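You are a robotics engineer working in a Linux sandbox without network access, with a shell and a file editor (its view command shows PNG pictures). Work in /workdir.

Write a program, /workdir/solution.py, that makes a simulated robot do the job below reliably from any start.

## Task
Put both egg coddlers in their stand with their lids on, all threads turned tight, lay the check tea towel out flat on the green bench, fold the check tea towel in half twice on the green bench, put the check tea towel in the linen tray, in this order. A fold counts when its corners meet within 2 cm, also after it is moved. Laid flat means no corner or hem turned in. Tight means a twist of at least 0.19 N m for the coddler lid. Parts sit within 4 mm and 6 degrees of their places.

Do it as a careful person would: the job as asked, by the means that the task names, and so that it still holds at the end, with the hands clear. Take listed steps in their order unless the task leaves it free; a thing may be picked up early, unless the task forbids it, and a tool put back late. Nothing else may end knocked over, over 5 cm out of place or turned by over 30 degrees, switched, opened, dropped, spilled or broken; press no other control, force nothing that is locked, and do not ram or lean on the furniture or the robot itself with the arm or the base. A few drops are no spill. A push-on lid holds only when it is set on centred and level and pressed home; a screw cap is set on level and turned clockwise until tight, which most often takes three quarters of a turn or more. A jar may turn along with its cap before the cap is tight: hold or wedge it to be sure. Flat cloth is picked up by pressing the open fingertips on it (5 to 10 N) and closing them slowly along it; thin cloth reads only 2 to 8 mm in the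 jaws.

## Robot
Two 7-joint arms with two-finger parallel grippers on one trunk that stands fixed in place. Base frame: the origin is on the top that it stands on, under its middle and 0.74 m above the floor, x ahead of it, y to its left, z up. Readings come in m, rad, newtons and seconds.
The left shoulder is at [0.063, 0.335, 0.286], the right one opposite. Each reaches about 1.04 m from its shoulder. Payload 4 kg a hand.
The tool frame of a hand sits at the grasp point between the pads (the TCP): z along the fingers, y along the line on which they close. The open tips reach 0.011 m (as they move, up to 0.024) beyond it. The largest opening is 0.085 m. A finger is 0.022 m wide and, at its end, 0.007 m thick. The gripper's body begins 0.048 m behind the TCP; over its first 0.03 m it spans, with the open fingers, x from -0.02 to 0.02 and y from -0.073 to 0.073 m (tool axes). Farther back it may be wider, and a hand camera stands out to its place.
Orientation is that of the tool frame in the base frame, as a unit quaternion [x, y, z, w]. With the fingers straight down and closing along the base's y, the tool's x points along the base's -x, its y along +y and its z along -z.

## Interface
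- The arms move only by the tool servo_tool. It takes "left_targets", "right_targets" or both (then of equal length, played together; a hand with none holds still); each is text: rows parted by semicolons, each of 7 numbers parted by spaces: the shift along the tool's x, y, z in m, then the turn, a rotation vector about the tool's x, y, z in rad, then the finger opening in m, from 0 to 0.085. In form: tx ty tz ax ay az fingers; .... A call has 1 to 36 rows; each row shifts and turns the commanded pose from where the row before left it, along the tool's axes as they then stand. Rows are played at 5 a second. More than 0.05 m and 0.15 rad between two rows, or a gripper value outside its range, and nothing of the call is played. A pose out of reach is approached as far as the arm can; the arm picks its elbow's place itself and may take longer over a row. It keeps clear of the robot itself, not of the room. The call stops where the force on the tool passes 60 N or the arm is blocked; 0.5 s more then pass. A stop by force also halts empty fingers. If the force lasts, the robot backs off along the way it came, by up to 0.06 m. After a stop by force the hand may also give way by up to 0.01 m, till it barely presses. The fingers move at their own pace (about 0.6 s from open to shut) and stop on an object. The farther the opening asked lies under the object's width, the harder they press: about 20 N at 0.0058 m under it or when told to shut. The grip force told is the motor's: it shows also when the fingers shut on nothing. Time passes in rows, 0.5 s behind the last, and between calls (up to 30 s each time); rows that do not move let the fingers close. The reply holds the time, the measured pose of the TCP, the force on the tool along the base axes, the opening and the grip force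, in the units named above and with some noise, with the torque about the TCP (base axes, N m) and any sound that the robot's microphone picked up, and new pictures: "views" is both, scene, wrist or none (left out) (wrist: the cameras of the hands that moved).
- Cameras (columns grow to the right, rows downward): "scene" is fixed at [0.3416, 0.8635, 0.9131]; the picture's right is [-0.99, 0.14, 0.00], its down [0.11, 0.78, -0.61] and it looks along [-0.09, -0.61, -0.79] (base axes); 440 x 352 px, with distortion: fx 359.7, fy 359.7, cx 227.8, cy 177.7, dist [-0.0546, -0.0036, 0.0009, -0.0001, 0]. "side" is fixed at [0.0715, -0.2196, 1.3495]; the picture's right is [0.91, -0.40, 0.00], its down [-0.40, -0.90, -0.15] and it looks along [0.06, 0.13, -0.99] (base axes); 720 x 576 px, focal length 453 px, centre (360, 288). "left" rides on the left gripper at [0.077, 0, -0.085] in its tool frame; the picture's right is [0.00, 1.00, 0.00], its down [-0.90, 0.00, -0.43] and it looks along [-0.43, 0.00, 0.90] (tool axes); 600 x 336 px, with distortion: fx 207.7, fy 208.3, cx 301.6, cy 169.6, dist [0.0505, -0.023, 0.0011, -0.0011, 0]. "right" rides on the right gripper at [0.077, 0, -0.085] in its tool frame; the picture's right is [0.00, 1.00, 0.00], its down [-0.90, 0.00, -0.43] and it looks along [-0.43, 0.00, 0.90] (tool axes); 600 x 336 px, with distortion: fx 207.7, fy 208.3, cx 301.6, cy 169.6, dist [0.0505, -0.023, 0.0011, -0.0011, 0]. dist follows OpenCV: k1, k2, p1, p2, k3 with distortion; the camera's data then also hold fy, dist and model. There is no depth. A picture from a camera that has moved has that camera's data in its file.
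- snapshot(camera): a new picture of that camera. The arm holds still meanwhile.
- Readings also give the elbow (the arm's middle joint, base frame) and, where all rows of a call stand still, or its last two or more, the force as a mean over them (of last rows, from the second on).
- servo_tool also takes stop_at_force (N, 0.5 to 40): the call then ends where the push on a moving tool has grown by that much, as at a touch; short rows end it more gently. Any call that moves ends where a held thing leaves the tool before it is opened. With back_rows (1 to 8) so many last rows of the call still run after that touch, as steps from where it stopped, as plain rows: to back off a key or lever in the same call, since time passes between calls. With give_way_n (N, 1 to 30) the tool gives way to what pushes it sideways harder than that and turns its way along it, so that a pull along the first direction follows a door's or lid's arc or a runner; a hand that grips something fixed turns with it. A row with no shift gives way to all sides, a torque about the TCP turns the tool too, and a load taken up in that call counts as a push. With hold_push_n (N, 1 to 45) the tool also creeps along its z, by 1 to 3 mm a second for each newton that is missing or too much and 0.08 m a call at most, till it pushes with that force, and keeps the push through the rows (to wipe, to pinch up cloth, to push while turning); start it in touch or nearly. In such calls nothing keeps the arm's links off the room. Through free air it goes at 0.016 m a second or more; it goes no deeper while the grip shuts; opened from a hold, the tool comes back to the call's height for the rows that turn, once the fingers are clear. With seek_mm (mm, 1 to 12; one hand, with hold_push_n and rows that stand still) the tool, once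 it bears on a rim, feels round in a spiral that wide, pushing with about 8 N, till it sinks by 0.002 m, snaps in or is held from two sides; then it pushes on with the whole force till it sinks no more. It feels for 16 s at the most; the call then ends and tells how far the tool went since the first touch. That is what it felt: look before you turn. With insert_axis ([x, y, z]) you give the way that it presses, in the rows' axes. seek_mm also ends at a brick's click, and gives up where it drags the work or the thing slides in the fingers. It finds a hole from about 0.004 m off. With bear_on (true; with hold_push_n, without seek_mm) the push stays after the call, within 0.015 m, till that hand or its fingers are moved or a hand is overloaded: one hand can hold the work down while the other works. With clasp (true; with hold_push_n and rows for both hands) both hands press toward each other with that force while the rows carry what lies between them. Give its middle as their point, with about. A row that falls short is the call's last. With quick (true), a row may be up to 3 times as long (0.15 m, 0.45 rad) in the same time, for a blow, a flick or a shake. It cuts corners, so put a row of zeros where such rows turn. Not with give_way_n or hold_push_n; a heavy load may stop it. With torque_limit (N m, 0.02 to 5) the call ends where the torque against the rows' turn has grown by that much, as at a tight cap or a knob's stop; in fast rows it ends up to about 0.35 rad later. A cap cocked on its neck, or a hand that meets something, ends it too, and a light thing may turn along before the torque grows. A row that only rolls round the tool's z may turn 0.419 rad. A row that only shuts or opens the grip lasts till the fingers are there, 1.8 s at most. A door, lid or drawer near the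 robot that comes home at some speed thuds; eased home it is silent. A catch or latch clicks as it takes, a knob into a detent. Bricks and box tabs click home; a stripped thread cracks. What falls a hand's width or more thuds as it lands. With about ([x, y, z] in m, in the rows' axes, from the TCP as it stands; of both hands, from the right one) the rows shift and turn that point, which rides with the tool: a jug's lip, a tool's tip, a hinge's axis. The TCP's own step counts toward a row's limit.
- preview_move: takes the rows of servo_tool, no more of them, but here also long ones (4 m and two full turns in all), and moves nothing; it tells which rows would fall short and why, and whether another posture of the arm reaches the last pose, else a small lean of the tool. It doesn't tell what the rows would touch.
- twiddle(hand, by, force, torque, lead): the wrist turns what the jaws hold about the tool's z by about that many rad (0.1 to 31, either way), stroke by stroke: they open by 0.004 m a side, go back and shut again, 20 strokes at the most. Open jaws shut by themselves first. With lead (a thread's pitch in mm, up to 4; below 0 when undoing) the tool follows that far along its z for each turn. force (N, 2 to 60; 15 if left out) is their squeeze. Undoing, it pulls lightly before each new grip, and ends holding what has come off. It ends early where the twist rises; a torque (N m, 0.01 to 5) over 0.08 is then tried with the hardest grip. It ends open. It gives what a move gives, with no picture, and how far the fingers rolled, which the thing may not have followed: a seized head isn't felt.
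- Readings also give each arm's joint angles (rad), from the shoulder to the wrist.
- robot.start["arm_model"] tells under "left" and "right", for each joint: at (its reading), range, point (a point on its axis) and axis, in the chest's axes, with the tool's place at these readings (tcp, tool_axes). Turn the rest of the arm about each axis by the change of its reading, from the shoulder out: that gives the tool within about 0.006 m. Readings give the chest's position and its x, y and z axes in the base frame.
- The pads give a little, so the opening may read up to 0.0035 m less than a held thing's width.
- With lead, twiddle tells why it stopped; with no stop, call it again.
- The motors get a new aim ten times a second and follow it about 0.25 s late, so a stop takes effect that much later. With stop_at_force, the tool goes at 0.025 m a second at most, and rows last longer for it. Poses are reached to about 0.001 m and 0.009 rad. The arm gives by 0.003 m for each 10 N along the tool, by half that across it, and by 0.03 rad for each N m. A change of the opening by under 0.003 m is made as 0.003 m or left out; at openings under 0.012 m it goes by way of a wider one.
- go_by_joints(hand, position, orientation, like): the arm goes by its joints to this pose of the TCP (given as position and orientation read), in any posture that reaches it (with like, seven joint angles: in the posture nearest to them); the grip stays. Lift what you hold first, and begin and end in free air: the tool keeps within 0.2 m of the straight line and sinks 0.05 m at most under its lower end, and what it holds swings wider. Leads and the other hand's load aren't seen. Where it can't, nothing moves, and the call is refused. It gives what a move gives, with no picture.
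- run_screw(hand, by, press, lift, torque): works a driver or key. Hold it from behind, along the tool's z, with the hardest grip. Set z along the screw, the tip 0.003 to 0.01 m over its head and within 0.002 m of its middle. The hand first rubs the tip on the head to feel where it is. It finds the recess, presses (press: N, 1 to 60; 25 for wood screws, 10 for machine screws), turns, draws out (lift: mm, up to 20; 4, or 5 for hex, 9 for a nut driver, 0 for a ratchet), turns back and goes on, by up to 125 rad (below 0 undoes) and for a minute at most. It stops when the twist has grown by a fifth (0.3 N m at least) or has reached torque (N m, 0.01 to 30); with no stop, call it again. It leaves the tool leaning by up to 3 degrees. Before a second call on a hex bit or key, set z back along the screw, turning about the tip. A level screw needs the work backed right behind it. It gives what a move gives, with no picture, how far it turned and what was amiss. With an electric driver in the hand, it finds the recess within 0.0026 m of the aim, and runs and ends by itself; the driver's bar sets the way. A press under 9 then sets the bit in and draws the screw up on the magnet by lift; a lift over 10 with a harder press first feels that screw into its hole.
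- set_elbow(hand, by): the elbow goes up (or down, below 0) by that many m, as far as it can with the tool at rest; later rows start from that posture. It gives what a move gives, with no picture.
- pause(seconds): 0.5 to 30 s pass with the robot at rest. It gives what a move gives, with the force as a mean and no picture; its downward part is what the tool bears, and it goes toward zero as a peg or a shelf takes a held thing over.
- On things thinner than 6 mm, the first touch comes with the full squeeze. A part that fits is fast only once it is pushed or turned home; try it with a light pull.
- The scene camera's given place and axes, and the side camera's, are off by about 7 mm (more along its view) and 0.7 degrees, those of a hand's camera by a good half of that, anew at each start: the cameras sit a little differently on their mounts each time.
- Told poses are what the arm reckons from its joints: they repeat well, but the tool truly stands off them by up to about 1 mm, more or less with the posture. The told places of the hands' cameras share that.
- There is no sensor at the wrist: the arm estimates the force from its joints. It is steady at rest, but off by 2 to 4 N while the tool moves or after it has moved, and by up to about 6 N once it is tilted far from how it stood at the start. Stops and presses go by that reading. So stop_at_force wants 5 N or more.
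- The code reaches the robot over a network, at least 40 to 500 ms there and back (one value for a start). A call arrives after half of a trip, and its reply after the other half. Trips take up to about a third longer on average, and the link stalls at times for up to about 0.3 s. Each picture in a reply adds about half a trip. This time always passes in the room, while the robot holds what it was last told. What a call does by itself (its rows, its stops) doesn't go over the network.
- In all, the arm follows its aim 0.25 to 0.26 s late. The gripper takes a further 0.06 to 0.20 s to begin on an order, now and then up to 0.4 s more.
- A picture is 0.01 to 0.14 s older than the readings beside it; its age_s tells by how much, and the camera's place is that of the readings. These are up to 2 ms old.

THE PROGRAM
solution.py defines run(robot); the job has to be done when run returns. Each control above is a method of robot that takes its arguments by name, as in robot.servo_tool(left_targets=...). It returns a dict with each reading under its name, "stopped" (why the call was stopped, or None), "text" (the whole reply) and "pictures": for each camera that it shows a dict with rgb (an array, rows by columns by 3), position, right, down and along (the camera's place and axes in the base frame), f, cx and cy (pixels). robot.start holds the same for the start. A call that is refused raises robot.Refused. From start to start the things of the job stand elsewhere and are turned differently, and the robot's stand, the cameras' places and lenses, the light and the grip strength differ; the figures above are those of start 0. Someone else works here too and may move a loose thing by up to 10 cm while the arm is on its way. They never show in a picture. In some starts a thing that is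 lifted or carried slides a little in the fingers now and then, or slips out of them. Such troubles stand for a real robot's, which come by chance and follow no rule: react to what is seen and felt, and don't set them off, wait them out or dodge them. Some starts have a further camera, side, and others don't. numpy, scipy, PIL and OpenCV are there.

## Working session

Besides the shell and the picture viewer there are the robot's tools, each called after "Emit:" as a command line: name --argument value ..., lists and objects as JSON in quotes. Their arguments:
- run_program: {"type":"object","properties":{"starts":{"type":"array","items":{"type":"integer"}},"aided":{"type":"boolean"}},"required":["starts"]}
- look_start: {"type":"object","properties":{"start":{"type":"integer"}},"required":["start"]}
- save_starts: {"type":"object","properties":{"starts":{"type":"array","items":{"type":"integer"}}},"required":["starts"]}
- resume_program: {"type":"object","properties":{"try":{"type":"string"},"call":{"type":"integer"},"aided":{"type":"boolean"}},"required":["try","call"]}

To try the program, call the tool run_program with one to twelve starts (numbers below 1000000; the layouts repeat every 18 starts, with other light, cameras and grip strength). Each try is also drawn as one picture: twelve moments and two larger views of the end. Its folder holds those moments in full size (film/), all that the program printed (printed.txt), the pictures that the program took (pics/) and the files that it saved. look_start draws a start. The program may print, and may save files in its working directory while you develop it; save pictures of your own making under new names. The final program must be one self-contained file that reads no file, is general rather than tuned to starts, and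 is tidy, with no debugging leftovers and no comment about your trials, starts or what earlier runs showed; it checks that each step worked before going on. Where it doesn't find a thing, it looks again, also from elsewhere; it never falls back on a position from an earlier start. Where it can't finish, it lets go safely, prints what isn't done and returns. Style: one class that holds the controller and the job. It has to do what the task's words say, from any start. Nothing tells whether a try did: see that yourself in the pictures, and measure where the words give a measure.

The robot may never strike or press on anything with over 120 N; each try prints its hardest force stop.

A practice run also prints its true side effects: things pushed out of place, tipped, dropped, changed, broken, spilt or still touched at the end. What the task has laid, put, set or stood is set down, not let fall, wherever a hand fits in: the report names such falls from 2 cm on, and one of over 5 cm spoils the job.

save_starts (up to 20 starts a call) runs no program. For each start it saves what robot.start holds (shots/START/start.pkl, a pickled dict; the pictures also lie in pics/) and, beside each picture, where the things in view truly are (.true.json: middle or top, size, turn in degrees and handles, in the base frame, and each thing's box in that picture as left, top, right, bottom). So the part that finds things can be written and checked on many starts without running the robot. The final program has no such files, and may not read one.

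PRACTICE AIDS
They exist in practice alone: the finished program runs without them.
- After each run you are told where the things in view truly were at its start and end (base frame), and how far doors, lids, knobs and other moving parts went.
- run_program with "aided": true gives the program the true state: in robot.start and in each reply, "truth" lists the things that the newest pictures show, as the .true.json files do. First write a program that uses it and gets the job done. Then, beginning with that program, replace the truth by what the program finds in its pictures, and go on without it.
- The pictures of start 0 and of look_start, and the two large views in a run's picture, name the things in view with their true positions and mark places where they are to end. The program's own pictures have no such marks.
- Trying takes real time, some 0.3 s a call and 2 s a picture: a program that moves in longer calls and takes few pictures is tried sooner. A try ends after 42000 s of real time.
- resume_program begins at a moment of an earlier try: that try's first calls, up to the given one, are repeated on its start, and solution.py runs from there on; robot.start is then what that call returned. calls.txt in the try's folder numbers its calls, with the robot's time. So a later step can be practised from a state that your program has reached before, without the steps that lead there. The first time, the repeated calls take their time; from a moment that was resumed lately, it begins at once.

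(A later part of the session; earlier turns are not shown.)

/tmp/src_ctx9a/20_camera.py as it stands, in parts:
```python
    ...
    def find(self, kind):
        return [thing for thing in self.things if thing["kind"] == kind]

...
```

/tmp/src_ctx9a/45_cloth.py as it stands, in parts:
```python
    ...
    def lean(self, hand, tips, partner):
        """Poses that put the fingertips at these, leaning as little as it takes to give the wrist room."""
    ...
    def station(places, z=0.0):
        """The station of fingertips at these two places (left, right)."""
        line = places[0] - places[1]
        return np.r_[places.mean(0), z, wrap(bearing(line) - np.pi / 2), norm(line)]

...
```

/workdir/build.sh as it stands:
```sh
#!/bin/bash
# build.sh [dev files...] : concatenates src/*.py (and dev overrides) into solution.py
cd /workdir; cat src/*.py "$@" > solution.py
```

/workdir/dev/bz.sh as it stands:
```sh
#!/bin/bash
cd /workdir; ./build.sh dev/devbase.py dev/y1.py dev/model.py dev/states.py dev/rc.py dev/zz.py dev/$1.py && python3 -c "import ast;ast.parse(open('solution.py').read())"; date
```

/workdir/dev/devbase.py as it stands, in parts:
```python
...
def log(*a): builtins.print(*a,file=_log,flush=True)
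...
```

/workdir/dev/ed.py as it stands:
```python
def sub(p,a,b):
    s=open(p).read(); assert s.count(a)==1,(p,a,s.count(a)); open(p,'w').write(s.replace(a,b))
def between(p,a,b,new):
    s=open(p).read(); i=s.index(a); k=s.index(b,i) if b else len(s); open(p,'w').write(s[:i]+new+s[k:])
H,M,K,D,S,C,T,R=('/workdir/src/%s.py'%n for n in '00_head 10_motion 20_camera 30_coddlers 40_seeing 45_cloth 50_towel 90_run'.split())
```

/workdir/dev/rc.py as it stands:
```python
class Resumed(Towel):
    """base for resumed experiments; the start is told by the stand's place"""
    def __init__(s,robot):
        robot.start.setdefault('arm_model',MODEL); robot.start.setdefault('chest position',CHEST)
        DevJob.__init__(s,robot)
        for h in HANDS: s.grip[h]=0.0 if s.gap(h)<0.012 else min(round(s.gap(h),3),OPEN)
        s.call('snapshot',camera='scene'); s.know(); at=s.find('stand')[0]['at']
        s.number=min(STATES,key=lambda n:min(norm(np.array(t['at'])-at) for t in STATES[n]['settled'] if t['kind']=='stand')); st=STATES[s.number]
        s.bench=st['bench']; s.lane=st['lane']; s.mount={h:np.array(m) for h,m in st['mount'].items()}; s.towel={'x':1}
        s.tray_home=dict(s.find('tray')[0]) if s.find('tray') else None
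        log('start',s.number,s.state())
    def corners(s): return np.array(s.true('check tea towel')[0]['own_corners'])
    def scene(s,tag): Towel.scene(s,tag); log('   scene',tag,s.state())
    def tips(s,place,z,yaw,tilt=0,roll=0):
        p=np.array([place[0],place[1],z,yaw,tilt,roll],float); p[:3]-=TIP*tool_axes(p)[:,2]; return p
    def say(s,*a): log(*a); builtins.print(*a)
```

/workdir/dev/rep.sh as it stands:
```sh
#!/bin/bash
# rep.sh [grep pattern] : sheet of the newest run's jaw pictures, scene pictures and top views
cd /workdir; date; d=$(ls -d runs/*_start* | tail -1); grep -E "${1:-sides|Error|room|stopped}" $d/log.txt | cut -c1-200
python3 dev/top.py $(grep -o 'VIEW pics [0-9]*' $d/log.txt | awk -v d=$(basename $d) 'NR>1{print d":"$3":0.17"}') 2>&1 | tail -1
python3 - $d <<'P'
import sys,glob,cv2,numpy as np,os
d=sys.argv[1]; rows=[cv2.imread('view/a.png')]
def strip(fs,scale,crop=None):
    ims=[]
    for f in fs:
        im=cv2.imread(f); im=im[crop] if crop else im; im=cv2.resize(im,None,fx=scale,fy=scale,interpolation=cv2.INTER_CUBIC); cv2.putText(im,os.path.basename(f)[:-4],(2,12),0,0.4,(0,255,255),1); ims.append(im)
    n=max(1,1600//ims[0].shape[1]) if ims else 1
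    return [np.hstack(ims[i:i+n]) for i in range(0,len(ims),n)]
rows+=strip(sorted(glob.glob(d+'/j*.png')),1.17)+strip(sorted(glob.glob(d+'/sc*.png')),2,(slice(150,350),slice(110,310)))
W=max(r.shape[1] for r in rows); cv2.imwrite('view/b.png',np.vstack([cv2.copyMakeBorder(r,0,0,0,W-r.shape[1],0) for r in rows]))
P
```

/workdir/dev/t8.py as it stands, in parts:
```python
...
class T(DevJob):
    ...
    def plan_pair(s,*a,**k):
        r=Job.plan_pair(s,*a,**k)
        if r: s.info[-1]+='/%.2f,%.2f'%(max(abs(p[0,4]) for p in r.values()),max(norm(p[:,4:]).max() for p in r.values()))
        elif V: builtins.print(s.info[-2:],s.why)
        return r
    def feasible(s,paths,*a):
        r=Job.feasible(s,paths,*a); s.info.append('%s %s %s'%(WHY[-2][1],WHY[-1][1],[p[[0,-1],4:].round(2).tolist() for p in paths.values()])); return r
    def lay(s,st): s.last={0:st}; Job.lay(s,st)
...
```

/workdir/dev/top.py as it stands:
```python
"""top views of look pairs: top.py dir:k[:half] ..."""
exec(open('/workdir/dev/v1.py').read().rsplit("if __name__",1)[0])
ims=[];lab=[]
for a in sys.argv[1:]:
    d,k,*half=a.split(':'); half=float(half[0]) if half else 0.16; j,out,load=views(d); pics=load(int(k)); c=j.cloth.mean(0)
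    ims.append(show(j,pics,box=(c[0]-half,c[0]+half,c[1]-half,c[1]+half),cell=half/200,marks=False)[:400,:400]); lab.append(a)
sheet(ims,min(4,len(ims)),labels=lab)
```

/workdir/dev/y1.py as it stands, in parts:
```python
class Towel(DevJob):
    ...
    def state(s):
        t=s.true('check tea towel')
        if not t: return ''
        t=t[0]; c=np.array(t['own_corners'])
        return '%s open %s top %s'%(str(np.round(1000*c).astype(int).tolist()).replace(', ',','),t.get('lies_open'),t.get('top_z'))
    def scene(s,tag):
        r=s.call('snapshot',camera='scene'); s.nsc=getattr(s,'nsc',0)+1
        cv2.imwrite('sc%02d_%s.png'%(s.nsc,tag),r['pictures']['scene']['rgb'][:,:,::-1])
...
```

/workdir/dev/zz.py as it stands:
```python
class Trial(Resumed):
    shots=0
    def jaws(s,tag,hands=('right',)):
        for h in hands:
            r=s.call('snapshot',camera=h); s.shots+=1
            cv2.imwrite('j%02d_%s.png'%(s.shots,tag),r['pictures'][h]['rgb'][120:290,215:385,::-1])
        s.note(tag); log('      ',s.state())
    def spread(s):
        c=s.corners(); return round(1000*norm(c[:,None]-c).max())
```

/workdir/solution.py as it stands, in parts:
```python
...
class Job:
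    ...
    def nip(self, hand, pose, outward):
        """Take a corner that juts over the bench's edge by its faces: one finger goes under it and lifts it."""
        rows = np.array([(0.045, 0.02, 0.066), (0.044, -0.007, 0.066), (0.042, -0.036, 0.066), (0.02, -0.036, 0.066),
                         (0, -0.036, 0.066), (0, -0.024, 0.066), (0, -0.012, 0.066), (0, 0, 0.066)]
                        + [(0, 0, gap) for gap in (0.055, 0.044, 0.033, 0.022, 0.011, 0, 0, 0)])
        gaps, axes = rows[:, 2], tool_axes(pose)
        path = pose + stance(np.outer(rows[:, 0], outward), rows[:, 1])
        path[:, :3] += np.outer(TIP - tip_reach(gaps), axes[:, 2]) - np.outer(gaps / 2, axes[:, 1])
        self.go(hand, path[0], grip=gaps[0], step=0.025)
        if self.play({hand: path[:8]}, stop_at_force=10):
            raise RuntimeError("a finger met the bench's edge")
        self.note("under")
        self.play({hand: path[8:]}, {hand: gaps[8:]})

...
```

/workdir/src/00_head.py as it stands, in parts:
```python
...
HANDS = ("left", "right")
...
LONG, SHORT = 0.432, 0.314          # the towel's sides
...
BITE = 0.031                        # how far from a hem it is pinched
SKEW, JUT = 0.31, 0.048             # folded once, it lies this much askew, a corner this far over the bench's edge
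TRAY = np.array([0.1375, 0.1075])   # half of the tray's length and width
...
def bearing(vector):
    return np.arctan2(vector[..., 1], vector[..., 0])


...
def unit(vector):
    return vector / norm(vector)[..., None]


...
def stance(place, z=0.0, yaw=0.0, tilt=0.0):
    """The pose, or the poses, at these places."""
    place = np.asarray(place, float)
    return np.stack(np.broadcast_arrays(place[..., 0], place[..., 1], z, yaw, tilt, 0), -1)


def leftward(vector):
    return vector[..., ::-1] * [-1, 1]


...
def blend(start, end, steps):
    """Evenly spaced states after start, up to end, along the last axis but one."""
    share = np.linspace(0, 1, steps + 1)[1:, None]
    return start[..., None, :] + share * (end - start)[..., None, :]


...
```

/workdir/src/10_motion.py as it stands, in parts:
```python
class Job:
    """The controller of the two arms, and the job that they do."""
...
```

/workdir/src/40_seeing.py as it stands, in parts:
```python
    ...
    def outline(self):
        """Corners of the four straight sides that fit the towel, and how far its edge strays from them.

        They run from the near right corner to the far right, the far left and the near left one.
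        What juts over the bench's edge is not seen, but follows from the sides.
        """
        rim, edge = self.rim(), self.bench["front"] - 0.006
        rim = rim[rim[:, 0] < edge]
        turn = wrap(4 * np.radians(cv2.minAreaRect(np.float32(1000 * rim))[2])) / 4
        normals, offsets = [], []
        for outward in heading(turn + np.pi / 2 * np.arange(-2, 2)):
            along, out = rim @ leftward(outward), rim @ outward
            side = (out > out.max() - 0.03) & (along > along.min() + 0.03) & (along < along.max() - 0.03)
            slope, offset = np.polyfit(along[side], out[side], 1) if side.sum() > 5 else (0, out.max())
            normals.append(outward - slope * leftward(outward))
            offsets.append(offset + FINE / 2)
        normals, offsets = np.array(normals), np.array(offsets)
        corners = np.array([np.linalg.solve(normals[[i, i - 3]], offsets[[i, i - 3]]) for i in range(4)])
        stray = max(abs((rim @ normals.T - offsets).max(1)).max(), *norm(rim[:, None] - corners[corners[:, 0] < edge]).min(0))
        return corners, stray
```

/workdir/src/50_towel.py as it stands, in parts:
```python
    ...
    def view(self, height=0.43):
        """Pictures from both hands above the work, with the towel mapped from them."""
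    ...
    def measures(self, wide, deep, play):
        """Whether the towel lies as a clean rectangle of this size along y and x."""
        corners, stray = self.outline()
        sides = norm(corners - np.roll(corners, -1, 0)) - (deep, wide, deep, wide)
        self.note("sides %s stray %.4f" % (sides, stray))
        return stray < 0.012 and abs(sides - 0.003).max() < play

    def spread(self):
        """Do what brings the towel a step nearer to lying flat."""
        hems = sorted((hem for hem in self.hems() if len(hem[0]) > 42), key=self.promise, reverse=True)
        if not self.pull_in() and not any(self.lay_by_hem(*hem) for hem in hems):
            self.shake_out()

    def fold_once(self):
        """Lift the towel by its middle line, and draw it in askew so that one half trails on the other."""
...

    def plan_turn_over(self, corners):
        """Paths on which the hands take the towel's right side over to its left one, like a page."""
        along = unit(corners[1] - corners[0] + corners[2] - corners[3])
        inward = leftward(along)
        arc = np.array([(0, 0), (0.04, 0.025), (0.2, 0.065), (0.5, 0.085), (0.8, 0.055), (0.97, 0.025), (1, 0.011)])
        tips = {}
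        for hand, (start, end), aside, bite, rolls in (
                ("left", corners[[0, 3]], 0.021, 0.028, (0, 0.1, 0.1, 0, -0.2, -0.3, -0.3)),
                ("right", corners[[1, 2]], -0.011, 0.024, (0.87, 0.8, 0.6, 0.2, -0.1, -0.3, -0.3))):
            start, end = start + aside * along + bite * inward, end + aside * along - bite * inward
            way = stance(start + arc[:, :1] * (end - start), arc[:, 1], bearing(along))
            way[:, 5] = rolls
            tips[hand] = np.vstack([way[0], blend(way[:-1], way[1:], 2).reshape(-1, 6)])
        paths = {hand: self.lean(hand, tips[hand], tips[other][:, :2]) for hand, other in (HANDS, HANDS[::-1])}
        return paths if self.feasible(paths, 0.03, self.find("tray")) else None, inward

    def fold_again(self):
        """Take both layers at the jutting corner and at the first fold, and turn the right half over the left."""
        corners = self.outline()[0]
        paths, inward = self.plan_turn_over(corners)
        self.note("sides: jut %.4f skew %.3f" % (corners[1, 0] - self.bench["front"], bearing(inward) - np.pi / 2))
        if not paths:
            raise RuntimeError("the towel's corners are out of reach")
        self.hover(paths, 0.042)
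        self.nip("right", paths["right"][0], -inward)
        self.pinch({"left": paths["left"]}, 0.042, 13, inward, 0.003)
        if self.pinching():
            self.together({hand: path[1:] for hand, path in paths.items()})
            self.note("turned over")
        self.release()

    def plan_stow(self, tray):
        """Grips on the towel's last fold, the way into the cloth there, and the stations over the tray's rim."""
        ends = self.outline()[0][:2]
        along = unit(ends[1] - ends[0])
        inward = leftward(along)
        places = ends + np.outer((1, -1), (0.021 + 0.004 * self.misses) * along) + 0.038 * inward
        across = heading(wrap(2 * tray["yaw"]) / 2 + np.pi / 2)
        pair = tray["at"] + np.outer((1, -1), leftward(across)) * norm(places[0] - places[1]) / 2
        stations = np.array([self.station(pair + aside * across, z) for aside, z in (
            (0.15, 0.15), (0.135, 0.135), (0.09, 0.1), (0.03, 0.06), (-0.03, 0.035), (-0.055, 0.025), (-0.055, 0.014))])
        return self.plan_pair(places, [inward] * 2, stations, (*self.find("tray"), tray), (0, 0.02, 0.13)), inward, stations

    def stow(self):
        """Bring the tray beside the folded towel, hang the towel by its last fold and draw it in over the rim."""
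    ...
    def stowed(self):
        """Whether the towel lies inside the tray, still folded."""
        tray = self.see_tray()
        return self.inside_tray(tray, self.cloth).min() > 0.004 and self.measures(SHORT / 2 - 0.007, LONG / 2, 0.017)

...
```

```bash
cd /workdir; cat > /tmp/e.py <<'E'
exec(open('/workdir/dev/ed.py').read())
sub(T,'''        for hand, (start, end), aside, bite, rolls in (
                ("left", corners[[0, 3]], 0.021, 0.028, (0, 0.1, 0.1, 0, -0.2, -0.3, -0.3)),
                ("right", corners[[1, 2]], -0.011, 0.024, (0.87, 0.8, 0.6, 0.2, -0.1, -0.3, -0.3))):
            start, end = start + aside * along + bite * inward, end + aside * along - bite * inward
            way = stance(start + arc[:, :1] * (end - start), arc[:, 1], bearing(along))
''','''        for hand, (start, end), aside, bite, turn, rolls in (
                ("left", corners[[0, 3]], 0.021, 0.028, -np.pi, (0, -0.1, -0.1, 0, 0.2, 0.3, 0.3)),
                ("right", corners[[1, 2]], -0.011, 0.024, 0, (0.87, 0.8, 0.6, 0.2, -0.1, -0.3, -0.3))):
            start, end = start + aside * along + bite * inward, end + aside * along - bite * inward
            way = stance(start + arc[:, :1] * (end - start), arc[:, 1], bearing(along) + turn)
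''')
E
python3 /tmp/e.py; ./build.sh dev/devbase.py;  python3 dev/t8.py -q 2>&1 | cut -c1-420
```

```text
0 ok sim 111 cpu 3 lane 0.000 | f1 24 | f2 y0.03 ['other@10/13 0.004'] ['other@10/13 0.004'] [[[0.0, 0.0], [0.0, 0.3]], [[0.0, 0.87], [0.05, -0.25]]] | stow -29(l:other@4/9) -29(l:other@4/9) -29(l:other@4/9) -29(l:other@4/9) -29(l:other@4/9)
1 the towel's corners are out of reach sim 68 cpu 1 tray(0.38,-0.49 t0.00) lane -0.105 | f1 24 | f2 y-0.07 ['other@12/13 -0.004'] ['other@12/13 -0.004'] [[[0.0, 0.0], [0.0, 0.3]], [[0.0, 0.87], [0.0, -0.3]]]
2 ok sim 145 cpu 3 tray(0.38,-0.38 t0.00) lane 0.000 | f1 24 | f2 y0.03 ['other@12/13 0.001'] ['other@12/13 0.001'] [[[0.0, 0.0], [0.05, 0.3]], [[0.0, 0.87], [0.0, -0.3]]] | stow -13(l:other@4/9) -13(l:other@4/9) -13(l:other@4/9) tray(0.29,-0.33 t0.00)
3 the towel's corners are out of reach sim 70 cpu 1 tray(0.38,-0.50 t0.00) lane -0.120 | f1 24 | f2 y-0.08 ['other@12/13 -0.004'] ['other@12/13 -0.004'] [[[0.0, 0.0], [0.0, 0.3]], [[0.0, 0.87], [0.0, -0.3]]]
4 the towel's corners are out of reach sim 66 cpu 1 tray(0.38,-0.49 t0.00) lane -0.105 | f1 24 | f2 y-0.04 ['other@12/13 -0.003'] ['other@12/13 -0.003'] [[[0.0, 0.0], [0.0, 0.3]], [[0.0, 0.87], [0.0, -0.3]]]
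5 the towel's corners are out of reach sim 72 cpu 1 tray(0.42,-0.53 t0.00) lane -0.175 | f1 24 | f2 y0.01 ['other@10/13 -0.011'] ['other@10/13 -0.011'] [[[0.0, 0.0], [0.0, 0.3]], [[0.0, 0.87], [0.05, -0.3]]]
6 the towel's corners are out of reach sim 70 cpu 1 tray(0.42,-0.52 t0.00) lane -0.140 | f1 24 | f2 y-0.10 ['other@12/13 -0.008'] ['other@12/13 -0.008'] [[[0.0, 0.0], [0.0, 0.3]], [[0.0, 0.87], [0.0, -0.3]]]
7 ok sim 111 cpu 3 lane 0.000 | f1 24 | f2 y0.03 ['other@10/13 0.004'] ['other@10/13 0.004'] [[[0.0, 0.0], [0.0, 0.3]], [[0.0, 0.87], [0.05, -0.25]]] | stow -29(l:other@4/9) -29(l:other@4/9) -29(l:other@4/9) -29(l:other@4/9) -29(l:other@4/9)
8 the towel's corners are out of reach sim 70 cpu 1 tray(0.42,-0.41 t0.00) lane -0.025 | f1 24 | f2 y0.01 ['other@10/13 -0.011'] ['other@10/13 -0.011'] [[[0.0, 0.0], [0.0, 0.3]], [[0.0, 0.87], [0.05, -0.3]]]
9 the towel's corners are out of reach sim 73 cpu 1 tray(0.42,-0.40 t0.00) lane -0.015 | f1 24 | f2 y0.01 ['other@10/13 -0.011'] ['other@10/13 -0.011'] [[[0.0, 0.0], [0.0, 0.3]], [[0.0, 0.87], [0.05, -0.3]]]
10 ok sim 111 cpu 3 lane 0.000 | f1 24 | f2 y0.03 ['other@10/13 0.004'] ['other@10/13 0.004'] [[[0.0, 0.0], [0.0, 0.3]], [[0.0, 0.87], [0.05, -0.25]]] | stow -29(l:other@4/9) -29(l:other@4/9) -29(l:other@4/9) -29(l:other@4/9) -29(l:other@4/9)
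11 ok sim 144 cpu 3 tray(0.42,-0.38 t0.00) lane 0.000 | f1 24 | f2 y0.03 ['other@10/13 0.004'] ['other@10/13 0.004'] [[[0.0, 0.0], [0.0, 0.3]], [[0.0, 0.87], [0.05, -0.25]]] | stow -29(l:other@4/9) -29(l:other@4/9) -29(l:other@4/9) -29(l:other@4/9) -29(l:other@4/9) tray(0.37,-0.27 t0.00)
12 the towel's corners are out of reach sim 70 cpu 1 tray(0.38,-0.46 t0.00) lane -0.080 | f1 24 | f2 y-0.04 ['other@12/13 -0.002'] ['other@12/13 -0.002'] [[[0.0, 0.0], [0.0, 0.3]], [[0.0, 0.87], [0.0, -0.3]]]
13 the towel's corners are out of reach sim 71 cpu 1 tray(0.42,-0.50 t0.00) lane -0.120 | f1 24 | f2 y-0.08 ['other@12/13 -0.007'] ['other@12/13 -0.007'] [[[0.0, 0.0], [0.0, 0.3]], [[0.0, 0.87], [0.0, -0.3]]]
14 the towel's corners are out of reach sim 72 cpu 1 tray(0.33,-0.32 t0.00) lane 0.035 | f1 13/0.05,0.05 | f2 y0.06 ['other@10/13 -0.039'] ['other@10/13 -0.039'] [[[0.0, 0.0], [0.05, 0.1]], [[0.0, 0.87], [0.0, -0.3]]]
15 the towel's corners are out of reach sim 68 cpu 1 tray(0.42,-0.45 t0.00) lane -0.065 | f1 24 | f2 y0.01 ['other@10/13 -0.011'] ['other@10/13 -0.011'] [[[0.0, 0.0], [0.0, 0.3]], [[0.0, 0.87], [0.05, -0.3]]]
16 the towel's corners are out of reach sim 70 cpu 1 tray(0.33,-0.32 t0.00) lane 0.035 | f1 13/0.05,0.05 | f2 y0.06 ['other@10/13 -0.039'] ['other@10/13 -0.039'] [[[0.0, 0.0], [0.05, 0.1]], [[0.0, 0.87], [0.0, -0.3]]]
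17 ok sim 149 cpu 2 tray(0.38,-0.56 t0.00) lane -0.210 | f1 14 | f2 y0.01 ['other@12/13 0.004'] ['other@12/13 0.004'] [[[0.0, 0.0], [0.0, 0.3]], [[0.0, 0.87], [0.0, -0.3]]] | stow -13(l:other@4/9) -13(l:other@4/9) -13(l:other@4/9) tray(0.30,-0.41 t0.00)
```

```bash
cd /workdir; cat > /tmp/e.py <<'E'
exec(open('/workdir/dev/ed.py').read())
between(T,'    def plan_turn_over(','    def fold_again(','''    def plan_turn_over(self, corners):
        """Paths on which the hands take the towel's right side over to its left one, like a page."""
        along = unit(corners[1] - corners[0] + corners[2] - corners[3])
        inward = leftward(along)
        arc = np.array([(0, 0), (0.04, 0.025), (0.2, 0.065), (0.5, 0.085), (0.8, 0.055), (0.97, 0.025), (1, 0.011)])
        for last, splay in ((0.3, 0), (0.3, 0.1), (0.2, 0.1), (0.1, 0.15), (0, 0.2)):
            tips = {}
            for hand, (start, end), aside, bite, turn, rolls in (
                    ("left", corners[[0, 3]], 0.021, 0.028, -np.pi, (0, -0.1, -0.1, 0, 0.2, 0.3, 0.3)),
                    ("right", corners[[1, 2]], -0.011, 0.024, 0, (0.87, 0.8, 0.6, 0.2, -last / 3, -last, -last))):
                start, end = start + aside * along + bite * inward, end + aside * along - bite * inward
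                way = stance(start + arc[:, :1] * (end - start), arc[:, 1], bearing(along) + turn, -splay * arc[:, 0])
                way[:, 5] = rolls
                tips[hand] = np.vstack([way[0], blend(way[:-1], way[1:], 2).reshape(-1, 6)])
            paths = {hand: self.lean(hand, tips[hand], tips[other][:, :2]) for hand, other in (HANDS, HANDS[::-1])}
            if self.feasible(paths, 0.03, self.find("tray")):
                return paths, inward
        return None, inward

''')
sub('/workdir/dev/t8.py',"s.info.append('%s %s %s'%(WHY[-2][1],WHY[-1][1],[p[[0,-1],4:].round(2).tolist() for p in paths.values()]))","s.info.append('%s'%min(WHY[-2][1],WHY[-1][1],key=lambda w:float(w[0].split()[1].split('[')[0]))[0]+r*str([p[[0,-1],4:].round(2).tolist() for p in paths.values()]).replace(' ',''))")
E
python3 /tmp/e.py; ./build.sh dev/devbase.py;  python3 dev/t8.py -q 2>&1 | cut -c1-420
```

```text
Traceback (most recent call last):
  File "/workdir/dev/t8.py", line 64, in <module>
    try: j.main(); res='ok'
         ~~~~~~^^
  File "/workdir/dev/t8.py", line 59, in main
    s.rect=np.array([m-.216*a-.157*i,m-.157*i,m+.157*i,m-.216*a+.157*i]); s.info.append('| f2 y%.2f'%m[1]); s.fold_again(); s.view(.28)
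                                                                                                            ~~~~~~~~~~~~^^
  File "<string>", line 1583, in fold_again
  File "<string>", line 1576, in plan_turn_over
  File "/workdir/dev/t8.py", line 34, in feasible
    r=Job.feasible(s,paths,*a); s.info.append('%s'%min(WHY[-2][1],WHY[-1][1],key=lambda w:float(w[0].split()[1].split('[')[0]))[0]+r*str([p[[0,-1],4:].round(2).tolist() for p in paths.values()]).replace(' ','')); return r
                                                                                                                                   ~^~~~~~~~~~~~~~~~~~~~~~~~~~~~~~~~~~~~~~~~~~~~~~~~~~~~~~~~~~~~~~~~~~~~~~~~~~~~~~
TypeError: can't multiply sequence by non-int of type 'numpy.bool'
```

```bash
cd /workdir; sed -i 's/\[0\]+r\*str/[0]+int(r)*str/' dev/t8.py;  python3 dev/t8.py -q 2>&1 | cut -c1-420
```

```text
0 ok sim 111 cpu 3 lane 0.000 | f1 24 | f2 y0.03 other@10/13 0.004[[[0.0,0.0],[0.0,0.3]],[[0.0,0.87],[0.05,-0.25]]] | stow -29(l:other@4/9) -29(l:other@4/9) -29(l:other@4/9) -29(l:other@4/9) -29(l:other@4/9)
1 ok sim 140 cpu 3 tray(0.38,-0.49 t0.00) lane -0.105 | f1 24 | f2 y-0.07 other@12/13 -0.004 bench@0/13 0.024[[[0.0,0.0],[-0.1,0.3]],[[0.0,0.87],[-0.1,-0.3]]] | stow -7(l:other@4/9) -7(l:other@4/9) -11(l:other@4/9) tray(0.28,-0.39 t0.00)
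2 ok sim 145 cpu 3 tray(0.38,-0.38 t0.00) lane 0.000 | f1 24 | f2 y0.03 other@12/13 0.001[[[0.0,0.0],[0.05,0.3]],[[0.0,0.87],[0.0,-0.3]]] | stow -13(l:other@4/9) -13(l:other@4/9) -13(l:other@4/9) tray(0.29,-0.33 t0.00)
3 ok sim 142 cpu 3 tray(0.38,-0.50 t0.00) lane -0.120 | f1 24 | f2 y-0.08 other@12/13 -0.004 bench@0/13 0.024[[[0.0,0.0],[-0.1,0.3]],[[0.0,0.87],[-0.1,-0.3]]] | stow -6(l:other@4/9) -6(l:other@4/9) -10(l:other@18/25) tray(0.34,-0.37 t0.00)
4 ok sim 139 cpu 3 tray(0.38,-0.49 t0.00) lane -0.105 | f1 24 | f2 y-0.04 other@12/13 -0.003 joint@12/13 0.018[ 0.9  0.6 -0.   2.4  0.  -0.1  1.9][[[0.0,0.0],[-0.1,0.3]],[[0.0,0.87],[-0.1,-0.3]]] | stow -10(l:other@4/9) -10(l:other@4/9) -12(l:other@4/9) tray(0.34,-0.41 t0.00)
5 ok sim 146 cpu 3 tray(0.42,-0.53 t0.00) lane -0.175 | f1 24 | f2 y0.01 other@10/13 -0.011 joint@12/13 0.018[ 0.5  0.6 -0.2  2.4 -0.  -0.1  2.2][[[0.0,0.0],[-0.1,0.3]],[[0.0,0.87],[0.0,-0.25]]] | stow -29(l:other@4/9) -29(l:other@4/9) -29(l:other@4/9) -29(l:other@4/9) -29(l:other@4/9) tray(0.40,-0.30 t0.00)
6 the hands find no free way sim 90 cpu 2 tray(0.42,-0.52 t0.00) lane -0.140 | f1 24 | f2 y-0.10 other@12/13 -0.008 elbow@0/13 0.013[[[0.0,0.0],[-0.1,0.3]],[[0.0,0.87],[-0.1,-0.3]]] X U U X
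7 ok sim 111 cpu 3 lane 0.000 | f1 24 | f2 y0.03 other@10/13 0.004[[[0.0,0.0],[0.0,0.3]],[[0.0,0.87],[0.05,-0.25]]] | stow -29(l:other@4/9) -29(l:other@4/9) -29(l:other@4/9) -29(l:other@4/9) -29(l:other@4/9)
8 ok sim 140 cpu 3 tray(0.42,-0.41 t0.00) lane -0.025 | f1 24 | f2 y0.01 other@10/13 -0.011 joint@12/13 0.018[ 0.5  0.6 -0.2  2.4 -0.  -0.1  2.2][[[0.0,0.0],[-0.1,0.3]],[[0.0,0.87],[0.0,-0.25]]] | stow -29(l:other@4/9) -29(l:other@4/9) -29(l:other@4/9) -29(l:other@4/9) -29(l:other@4/9) tray(0.31,-0.27 t0.00)
9 ok sim 145 cpu 3 tray(0.42,-0.40 t0.00) lane -0.015 | f1 24 | f2 y0.01 other@10/13 -0.011 joint@12/13 0.018[ 0.5  0.6 -0.2  2.4 -0.  -0.1  2.2][[[0.0,0.0],[-0.1,0.3]],[[0.0,0.87],[0.0,-0.25]]] | stow -29(l:other@4/9) -29(l:other@4/9) -29(l:other@4/9) -29(l:other@4/9) -29(l:other@4/9) tray(0.38,-0.29 t0.00)
10 ok sim 111 cpu 3 lane 0.000 | f1 24 | f2 y0.03 other@10/13 0.004[[[0.0,0.0],[0.0,0.3]],[[0.0,0.87],[0.05,-0.25]]] | stow -29(l:other@4/9) -29(l:other@4/9) -29(l:other@4/9) -29(l:other@4/9) -29(l:other@4/9)
11 ok sim 144 cpu 3 tray(0.42,-0.38 t0.00) lane 0.000 | f1 24 | f2 y0.03 other@10/13 0.004[[[0.0,0.0],[0.0,0.3]],[[0.0,0.87],[0.05,-0.25]]] | stow -29(l:other@4/9) -29(l:other@4/9) -29(l:other@4/9) -29(l:other@4/9) -29(l:other@4/9) tray(0.37,-0.27 t0.00)
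12 ok sim 140 cpu 3 tray(0.38,-0.46 t0.00) lane -0.080 | f1 24 | f2 y-0.04 other@12/13 -0.002 joint@12/13 0.017[ 0.9  0.6 -0.   2.4  0.  -0.1  1.9][[[0.0,0.0],[-0.1,0.3]],[[0.0,0.87],[-0.1,-0.3]]] | stow -11(l:other@4/9) -11(l:other@4/9) -12(l:other@4/9) tray(0.34,-0.34 t0.00)
13 ok sim 163 cpu 4 tray(0.42,-0.50 t0.00) lane -0.120 | f1 24 | f2 y-0.08 other@12/13 -0.007 other@12/13 0.019[[[0.0,0.0],[-0.1,0.3]],[[0.0,0.87],[-0.1,-0.3]]] X X U U | stow -18(l:other@4/9) -18(l:other@4/9) -18(l:other@4/9) -18(l:other@4/9) -18(l:other@4/9) tray(0.35,-0.33 t0.00)
14 ok sim 182 cpu 5 tray(0.33,-0.32 t0.00) lane 0.035 | f1 13/0.05,0.05 | f2 y0.06 other@10/13 -0.039 other@10/13 -0.021 other@10/13 -0.003 joint@10/13 0.009[1.  0.4 0.1 2.5 0.2 0.2 1.8][[[0.0,0.0],[0.0,0.05]],[[0.0,0.87],[-0.15,-0.1]]] | stow 1(l:other@4/9) tray(0.33,-0.14 t0.00) 1(l:other@4/9) X U U tray(0.24,-0.10 t0.00)
15 ok sim 145 cpu 3 tray(0.42,-0.45 t0.00) lane -0.065 | f1 24 | f2 y0.01 other@10/13 -0.011 joint@12/13 0.018[ 0.5  0.6 -0.2  2.4 -0.  -0.1  2.2][[[0.0,0.0],[-0.1,0.3]],[[0.0,0.87],[0.0,-0.25]]] | stow -29(l:other@4/9) -29(l:other@4/9) -29(l:other@4/9) -29(l:other@4/9) -29(l:other@4/9) tray(0.29,-0.41 t0.00)
16 ok sim 182 cpu 4 tray(0.33,-0.32 t0.00) lane 0.035 | f1 13/0.05,0.05 | f2 y0.06 other@10/13 -0.039 other@10/13 -0.021 other@10/13 -0.003 joint@10/13 0.009[1.  0.4 0.1 2.5 0.2 0.2 1.8][[[0.0,0.0],[0.0,0.05]],[[0.0,0.87],[-0.15,-0.1]]] | stow 1(l:other@4/9) tray(0.33,-0.14 t0.00) 1(l:other@4/9) X U U tray(0.29,-0.18 t0.00)
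17 ok sim 149 cpu 3 tray(0.38,-0.56 t0.00) lane -0.210 | f1 14 | f2 y0.01 other@12/13 0.004[[[0.0,0.0],[0.0,0.3]],[[0.0,0.87],[0.0,-0.3]]] | stow -13(l:other@4/9) -13(l:other@4/9) -13(l:other@4/9) tray(0.30,-0.41 t0.00)
```

```bash
cd /workdir; cat > dev/z6.py <<'E'
class Experiment(Trial):
    def note(s,tag,*a):
        Trial.note(s,tag,*a)
        if tag in('under','turned over'): s.scene(tag.replace(' ','')); s.jaws('j'+tag[:3])
    def pinch(s,paths,*a,**k):
        if len(paths)==1: s.jaws('nipped')
        Job.pinch(s,paths,*a,**k)
        if len(paths)==1: s.jaws('scooped',('left',))
    def main(s):
        s.view(); s.measures(LONG,SHORT,.013); s.fold_once(); s.view(0.28); s.say('fold1',s.ncall,s.measures(SHORT,LONG/2,.012),s.state())
        s.fold_again(); s.view(0.28); s.say('fold2',s.measures(SHORT/2,LONG/2,.012),s.spread(),s.state())
E
dev/bz.sh z6
```

```text
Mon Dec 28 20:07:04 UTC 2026
```

Emit:
resume_program --try "022_start26" --call 79 --aided true

```text
start 26: the program ran to its end; ended at 267 s after 35 calls; force stops 0; side effects: none; picture: runs/031_start26/film.png
truly, at the start (base frame, m): coddler stand middle [0.251, 0.275, 0.01], turned -127.0 degrees; egg coddler middle [0.326, 0.482, 0.029], turned 47.0 degrees; egg coddler middle [0.178, 0.399, 0.029], turned -104.0 degrees; coddler lid middle [0.496, 0.233, 0.018], turned -57.0 degrees; coddler lid middle [0.399, 0.378, 0.018], turned 52.0 degrees; check tea towel middle [0.371, 0.056, 0.017], its own corners [[0.386, 0.178, 0.003], [0.307, 0.142, 0.001], [0.237, 0.003, 0.003], [0.506, -0.045, 0.001]], 31% lying open; green bench top [0.235, 0.05, 0.0], turned 90.0 degrees; dry tray top [0.313, -0.266, 0.006], turned 75.0 degrees; linen tray middle [0.313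, -0.266, 0.015], turned 75.0 degrees
truly, at the end (base frame, m): coddler stand middle [0.251, 0.275, 0.01], turned -127.0 degrees; egg coddler middle [0.326, 0.482, 0.029], turned 47.0 degrees; egg coddler middle [0.178, 0.399, 0.029], turned -104.0 degrees; coddler lid middle [0.496, 0.233, 0.018], turned -57.0 degrees; coddler lid middle [0.399, 0.378, 0.018], turned 52.0 degrees; check tea towel middle [0.442, 0.053, 0.005], its own corners [[0.506, 0.157, 0.006], [0.528, 0.144, 0.001], [0.53, 0.148, 0.003], [0.511, 0.158, 0.005]], 26% lying open; green bench top [0.235, 0.05, 0.0], turned 90.0 degrees; dry tray top [0.423, -0.406, 0.006], turned 90.0 degrees; linen tray middle [0.423, -0.406, 0.015], turned 90.0 degrees
fold1 17 True [[613,-148,-14],[525,153,1],[525,158,2],[615,-140,-13]] open 0.51 top 0.01
fold2 False 26 [[506,157,6],[528,144,1],[530,148,3],[511,158,5]] open 0.26 top 0.021
```

```bash
cd /workdir; dev/rep.sh 'sides|Error|stopped|under|nipped|scooped|turned|VIEW|open'
```

```text
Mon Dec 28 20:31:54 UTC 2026
start 26 [[537,-237,4],[231,-235,2],[229,179,1],[524,197,1]] open 0.96 top 0.022
[3] 193s VIEW pics 2 [[537,-237,4],[231,-235,2],[229,179,1],[524,197,1]] open 0.96 top 0.022
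   sides [ 0.0063  0.0047 -0.0134 -0.0081] stray 0.0136
   scene hang [[426,-194,41],[417,114,45],[421,117,41],[428,-193,40]] open 0.06 top 0.258
[17] 231s VIEW pics 4 [[613,-148,-14],[525,153,1],[525,158,2],[615,-140,-13]] open 0.51 top 0.01
   sides [0.0132 0.0072 0.0022 0.0028] stray 0.0039
fold1 17 True [[613,-148,-14],[525,153,1],[525,158,2],[615,-140,-13]] open 0.51 top 0.01
   sides: jut 0.0605 skew 0.288
[20] 245s under [ 0.423 -0.176  0.086 -2.857 -0.002  0.   ] 0.0424 F[-0.  1.  2.] [ 0.614 -0.118  0.043  0.285 -0.     0.869] 0.0660 F[-2.  1.  0.]
   scene under [[610,-144,23],[525,153,1],[525,158,2],[613,-137,23]] open 0.51 top 0.023
       [[610,-144,22],[525,153,1],[525,158,2],[613,-137,23]] open 0.51 top 0.023
[24] 247s nipped [ 0.423 -0.176  0.086 -2.857 -0.002  0.   ] 0.0424 F[0. 1. 2.] [ 0.622 -0.145  0.023  0.293 -0.001  0.869] 0.0024 F[-3.  1.  2.]
       [[609,-148,22],[530,149,1],[532,153,3],[612,-144,21]] open 0.51 top 0.022
[27] 253s scooped [ 0.428 -0.184  0.025 -2.852 -0.003 -0.186] 0.0048 F[-1. -4. 11.] [ 0.623 -0.145  0.023  0.293 -0.001  0.869] 0.0024 F[-3.  0.  2.]
       [[609,-148,22],[527,144,1],[528,148,3],[611,-145,20]] open 0.49 top 0.022
[28] 258s turned over [ 0.341  0.084  0.033 -2.851 -0.1    0.291] 0.0044 F[-0.  0.  2.] [ 0.522  0.139  0.038  0.286  0.005 -0.246] 0.0024 F[-1. -0.  2.]
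   scene turnedover [[509,135,38],[528,144,1],[529,149,6],[512,135,33]] open 0.25 top 0.038
       [[509,135,38],[528,144,1],[529,149,6],[512,135,33]] open 0.25 top 0.038
[35] 267s VIEW pics 6 [[506,157,6],[528,144,1],[530,148,3],[511,158,5]] open 0.26 top 0.021
   sides [ 0.0086  0.0146  0.0073 -0.0072] stray 0.0151
fold2 False 26 [[506,157,6],[528,144,1],[530,148,3],[511,158,5]] open 0.26 top 0.021
```

View /workdir/view/b.png

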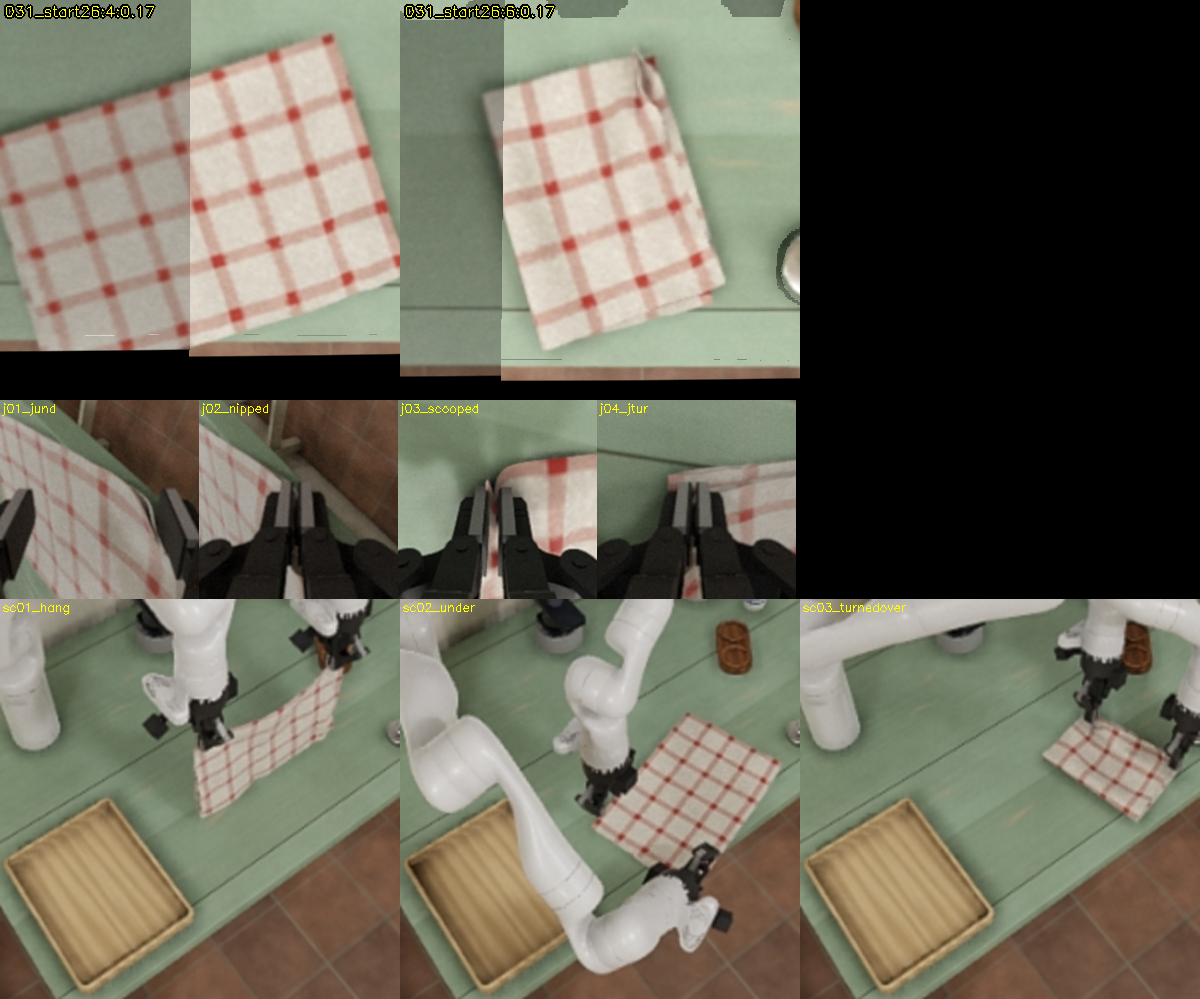

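```bash
cd /workdir
cat > /tmp/e.py <<'E'
exec(open('/workdir/dev/ed.py').read())
sub(S,'''        stray = max(abs(''','''        if corners[1, 0] > edge > corners[2, 0] + 0.015:
            corners[1] = corners[0] + corners[2] - corners[3]
        stray = max(abs(''')
sub(H,'0.31, 0.048 ','0.31, 0.05  ')
sub(T,'''            for hand, (start, end), aside, bite, turn, rolls in (
                    ("left", corners[[0, 3]], 0.021, 0.028, -np.pi, (0, -0.1, -0.1, 0, 0.2, 0.3, 0.3)),
                    ("right", corners[[1, 2]], -0.011, 0.024, 0, (0.87, 0.8, 0.6, 0.2, -last / 3, -last, -last))):
                start, end = start + aside * along + bite * inward, end + aside * along - bite * inward
''','''            for hand, (start, end), aside, short, turn, rolls in (
                    ("left", corners[[0, 3]], 0.021, 0.03, -np.pi, (0, -0.1, -0.1, 0, 0.2, 0.3, 0.3)),
                    ("right", corners[[1, 2]], -0.016, 0.038, 0, (0.87, 0.8, 0.6, 0.2, -last / 3, -last, -last))):
                start, end = start + aside * along + 0.028 * inward, end + aside * along - short * inward
''')
sub(C,'''        rows = np.array([(0.045, 0.02, 0.066), (0.044, -0.007, 0.066), (0.042, -0.036, 0.066), (0.02, -0.036, 0.066),
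                         (0, -0.036, 0.066), (0, -0.024, 0.066), (0, -0.012, 0.066), (0, 0, 0.066)]
                        + [(0, 0, gap) for gap in (0.055, 0.044, 0.033, 0.022, 0.011, 0, 0, 0)])
''','''        rows = np.array([(0.05, 0.02, 0.066), (0.049, -0.007, 0.066), (0.047, -0.036, 0.066), (0.025, -0.036, 0.066),
                         (0.004, -0.036, 0.066), (0.004, -0.024, 0.066), (0.004, -0.012, 0.066), (0.004, 0, 0.066)]
                        + [(gap / 15, 0, gap) for gap in (0.055, 0.044, 0.033, 0.022, 0.011, 0, 0, 0)])
''')
sub(T,'''        stations = np.array([self.station(pair + aside * across, z) for aside, z in (
            (0.15, 0.15), (0.135, 0.135), (0.09, 0.1), (0.03, 0.06), (-0.03, 0.035), (-0.055, 0.025), (-0.055, 0.014))])
        return self.plan_pair(places, [inward] * 2, stations, (*self.find("tray"), tray), (0, 0.02, 0.13)), inward, stations
''','''        for order in (-1, 1):
            stations = np.array([self.station(pair[::order] + aside * across, z) for aside, z in (
                (0.15, 0.15), (0.135, 0.135), (0.09, 0.1), (0.03, 0.06), (-0.03, 0.035), (-0.055, 0.025), (-0.055, 0.014))])
            if paths := self.plan_pair(places[::order], [inward] * 2, stations, (*self.find("tray"), tray), (0, 0.02, 0.13)):
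                break
        return paths, inward, stations
''')
E
python3 /tmp/e.py; ./build.sh dev/devbase.py;  python3 dev/t8.py -q 2>&1 | sed 's/.*| f2 \(y[-0-9.]*\)[^|]*/\1/' | cut -c1-220
```

```text
y0.03| stow 11 tray(0.39,-0.17 t0.00) 11 tray(0.34,-0.41 t0.00)
y-0.07| stow -8(l:other@18/25) -8(l:other@4/9) -28(l:other@24/25) -8(l:other@4/9) -48(l:other@17/25) -12(l:other@4/9) tray(0.28,-0.39 t0.00)
y0.03| stow 9 tray(0.36,-0.17 t0.00) 9 tray(0.29,-0.33 t0.00)
y-0.08| stow -9(l:other@16/25) -7(l:other@4/9) -26(l:other@19/25) -7(l:other@4/9) -46(l:other@24/25) -11(l:other@4/9) tray(0.34,-0.37 t0.00)
y-0.04| stow 6 tray(0.36,-0.24 t0.00) 6 tray(0.34,-0.41 t0.00)
y0.01| stow 9 tray(0.39,-0.19 t0.00) 9 tray(0.40,-0.30 t0.00)
y-0.10
y0.03| stow 11 tray(0.39,-0.17 t0.00) 11 tray(0.30,-0.43 t0.00)
y0.01| stow 9 tray(0.39,-0.19 t0.00) 9 tray(0.31,-0.27 t0.00)
y0.01| stow 9 tray(0.39,-0.19 t0.00) 9 tray(0.38,-0.29 t0.00)
y0.03| stow 11 tray(0.39,-0.17 t0.00) 11 tray(0.30,-0.41 t0.00)
y0.03| stow 11 tray(0.39,-0.17 t0.00) 11 tray(0.37,-0.27 t0.00)
y-0.04| stow 4 tray(0.36,-0.24 t0.00) 4 X U U tray(0.34,-0.34 t0.00)
y-0.08| stow 10 tray(0.39,-0.28 t0.00) 10 X X U U tray(0.35,-0.33 t0.00)
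y0.06| stow 9 tray(0.33,-0.14 t0.00) 9 tray(0.24,-0.10 t0.00)
y0.01| stow 9 tray(0.39,-0.19 t0.00) 9 tray(0.29,-0.41 t0.00)
y0.06| stow 9 tray(0.33,-0.14 t0.00) 9 tray(0.29,-0.18 t0.00)
y0.01| stow 9 tray(0.36,-0.19 t0.00) 9 X U U tray(0.30,-0.41 t0.00)
```

```bash
cd /workdir; cat > dev/z6.py <<'E'
class Experiment(Trial):
    def note(s,tag,*a):
        Trial.note(s,tag,*a)
        if tag in('under','turned over'): s.jaws('j'+tag[:3])
        if tag=='laid': s.scene('laid')
    def pinch(s,paths,*a,**k):
        if len(paths)==1: s.jaws('nipped')
        Job.pinch(s,paths,*a,**k)
        s.jaws('scooped',('left',))
    def lay(s,st): s.jaws('hang',('left',)); Trial.lay(s,st)
    def main(s):
        s.view(); s.measures(LONG,SHORT,.013); s.fold_once(); s.view(0.28); s.say('fold1',s.ncall,s.measures(SHORT,LONG/2,.012),s.state())
        log(s.outline()[0])
        s.fold_again(); s.view(0.28); s.say('fold2',s.ncall,s.measures(SHORT/2,LONG/2,.012),s.spread(),s.state())
        s.measures=lambda *a: Job.measures(s,*a) or True
        s.stow(); s.view(0.28); s.say('stow',s.stowed(),s.spread(),s.state())
E
dev/bz.sh z6
```

```text
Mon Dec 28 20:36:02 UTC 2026
```

Emit:
resume_program --try "022_start26" --call 79 --aided true

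```text
start 26: the program ran to its end; ended at 318 s after 70 calls; force stops 0; side effects: none; picture: runs/032_start26/film.png
truly, at the start (base frame, m): coddler stand middle [0.251, 0.275, 0.01], turned -127.0 degrees; egg coddler middle [0.326, 0.482, 0.029], turned 47.0 degrees; egg coddler middle [0.178, 0.399, 0.029], turned -104.0 degrees; coddler lid middle [0.496, 0.233, 0.018], turned -57.0 degrees; coddler lid middle [0.399, 0.378, 0.018], turned 52.0 degrees; check tea towel middle [0.371, 0.056, 0.017], its own corners [[0.386, 0.178, 0.003], [0.307, 0.142, 0.001], [0.237, 0.003, 0.003], [0.506, -0.045, 0.001]], 31% lying open; green bench top [0.235, 0.05, 0.0], turned 90.0 degrees; dry tray top [0.313, -0.266, 0.006], turned 75.0 degrees; linen tray middle [0.313, -0.266, 0.015], turned 75.0 degrees
truly, at the end (base frame, m): coddler stand middle [0.251, 0.275, 0.01], turned -127.0 degrees; egg coddler middle [0.326, 0.482, 0.029], turned 47.0 degrees; egg coddler middle [0.178, 0.399, 0.029], turned -104.0 degrees; coddler lid middle [0.496, 0.233, 0.018], turned -57.0 degrees; coddler lid middle [0.399, 0.378, 0.018], turned 52.0 degrees; check tea towel middle [0.361, -0.151, 0.014], its own corners [[0.488, -0.106, 0.01], [0.485, -0.094, 0.007], [0.38, -0.022, 0.001], [0.375, -0.024, 0.002]], 32% lying open; green bench top [0.235, 0.05, 0.0], turned 90.0 degrees; dry tray top [0.392, -0.179, 0.006], turned 90.0 degrees; linen tray middle [0.392, -0.179, 0.015], turned 90.0 degrees
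fold1 20 True [[617,-142,-23],[525,156,1],[527,161,3],[618,-137,-19]] open 0.5 top 0.009
fold2 36 False 12 [[529,154,9],[522,150,1],[524,155,3],[532,155,4]] open 0.26 top 0.021
stow False 140 [[488,-106,10],[485,-94,7],[380,-22,1],[375,-24,2]] open 0.32 top 0.054
```

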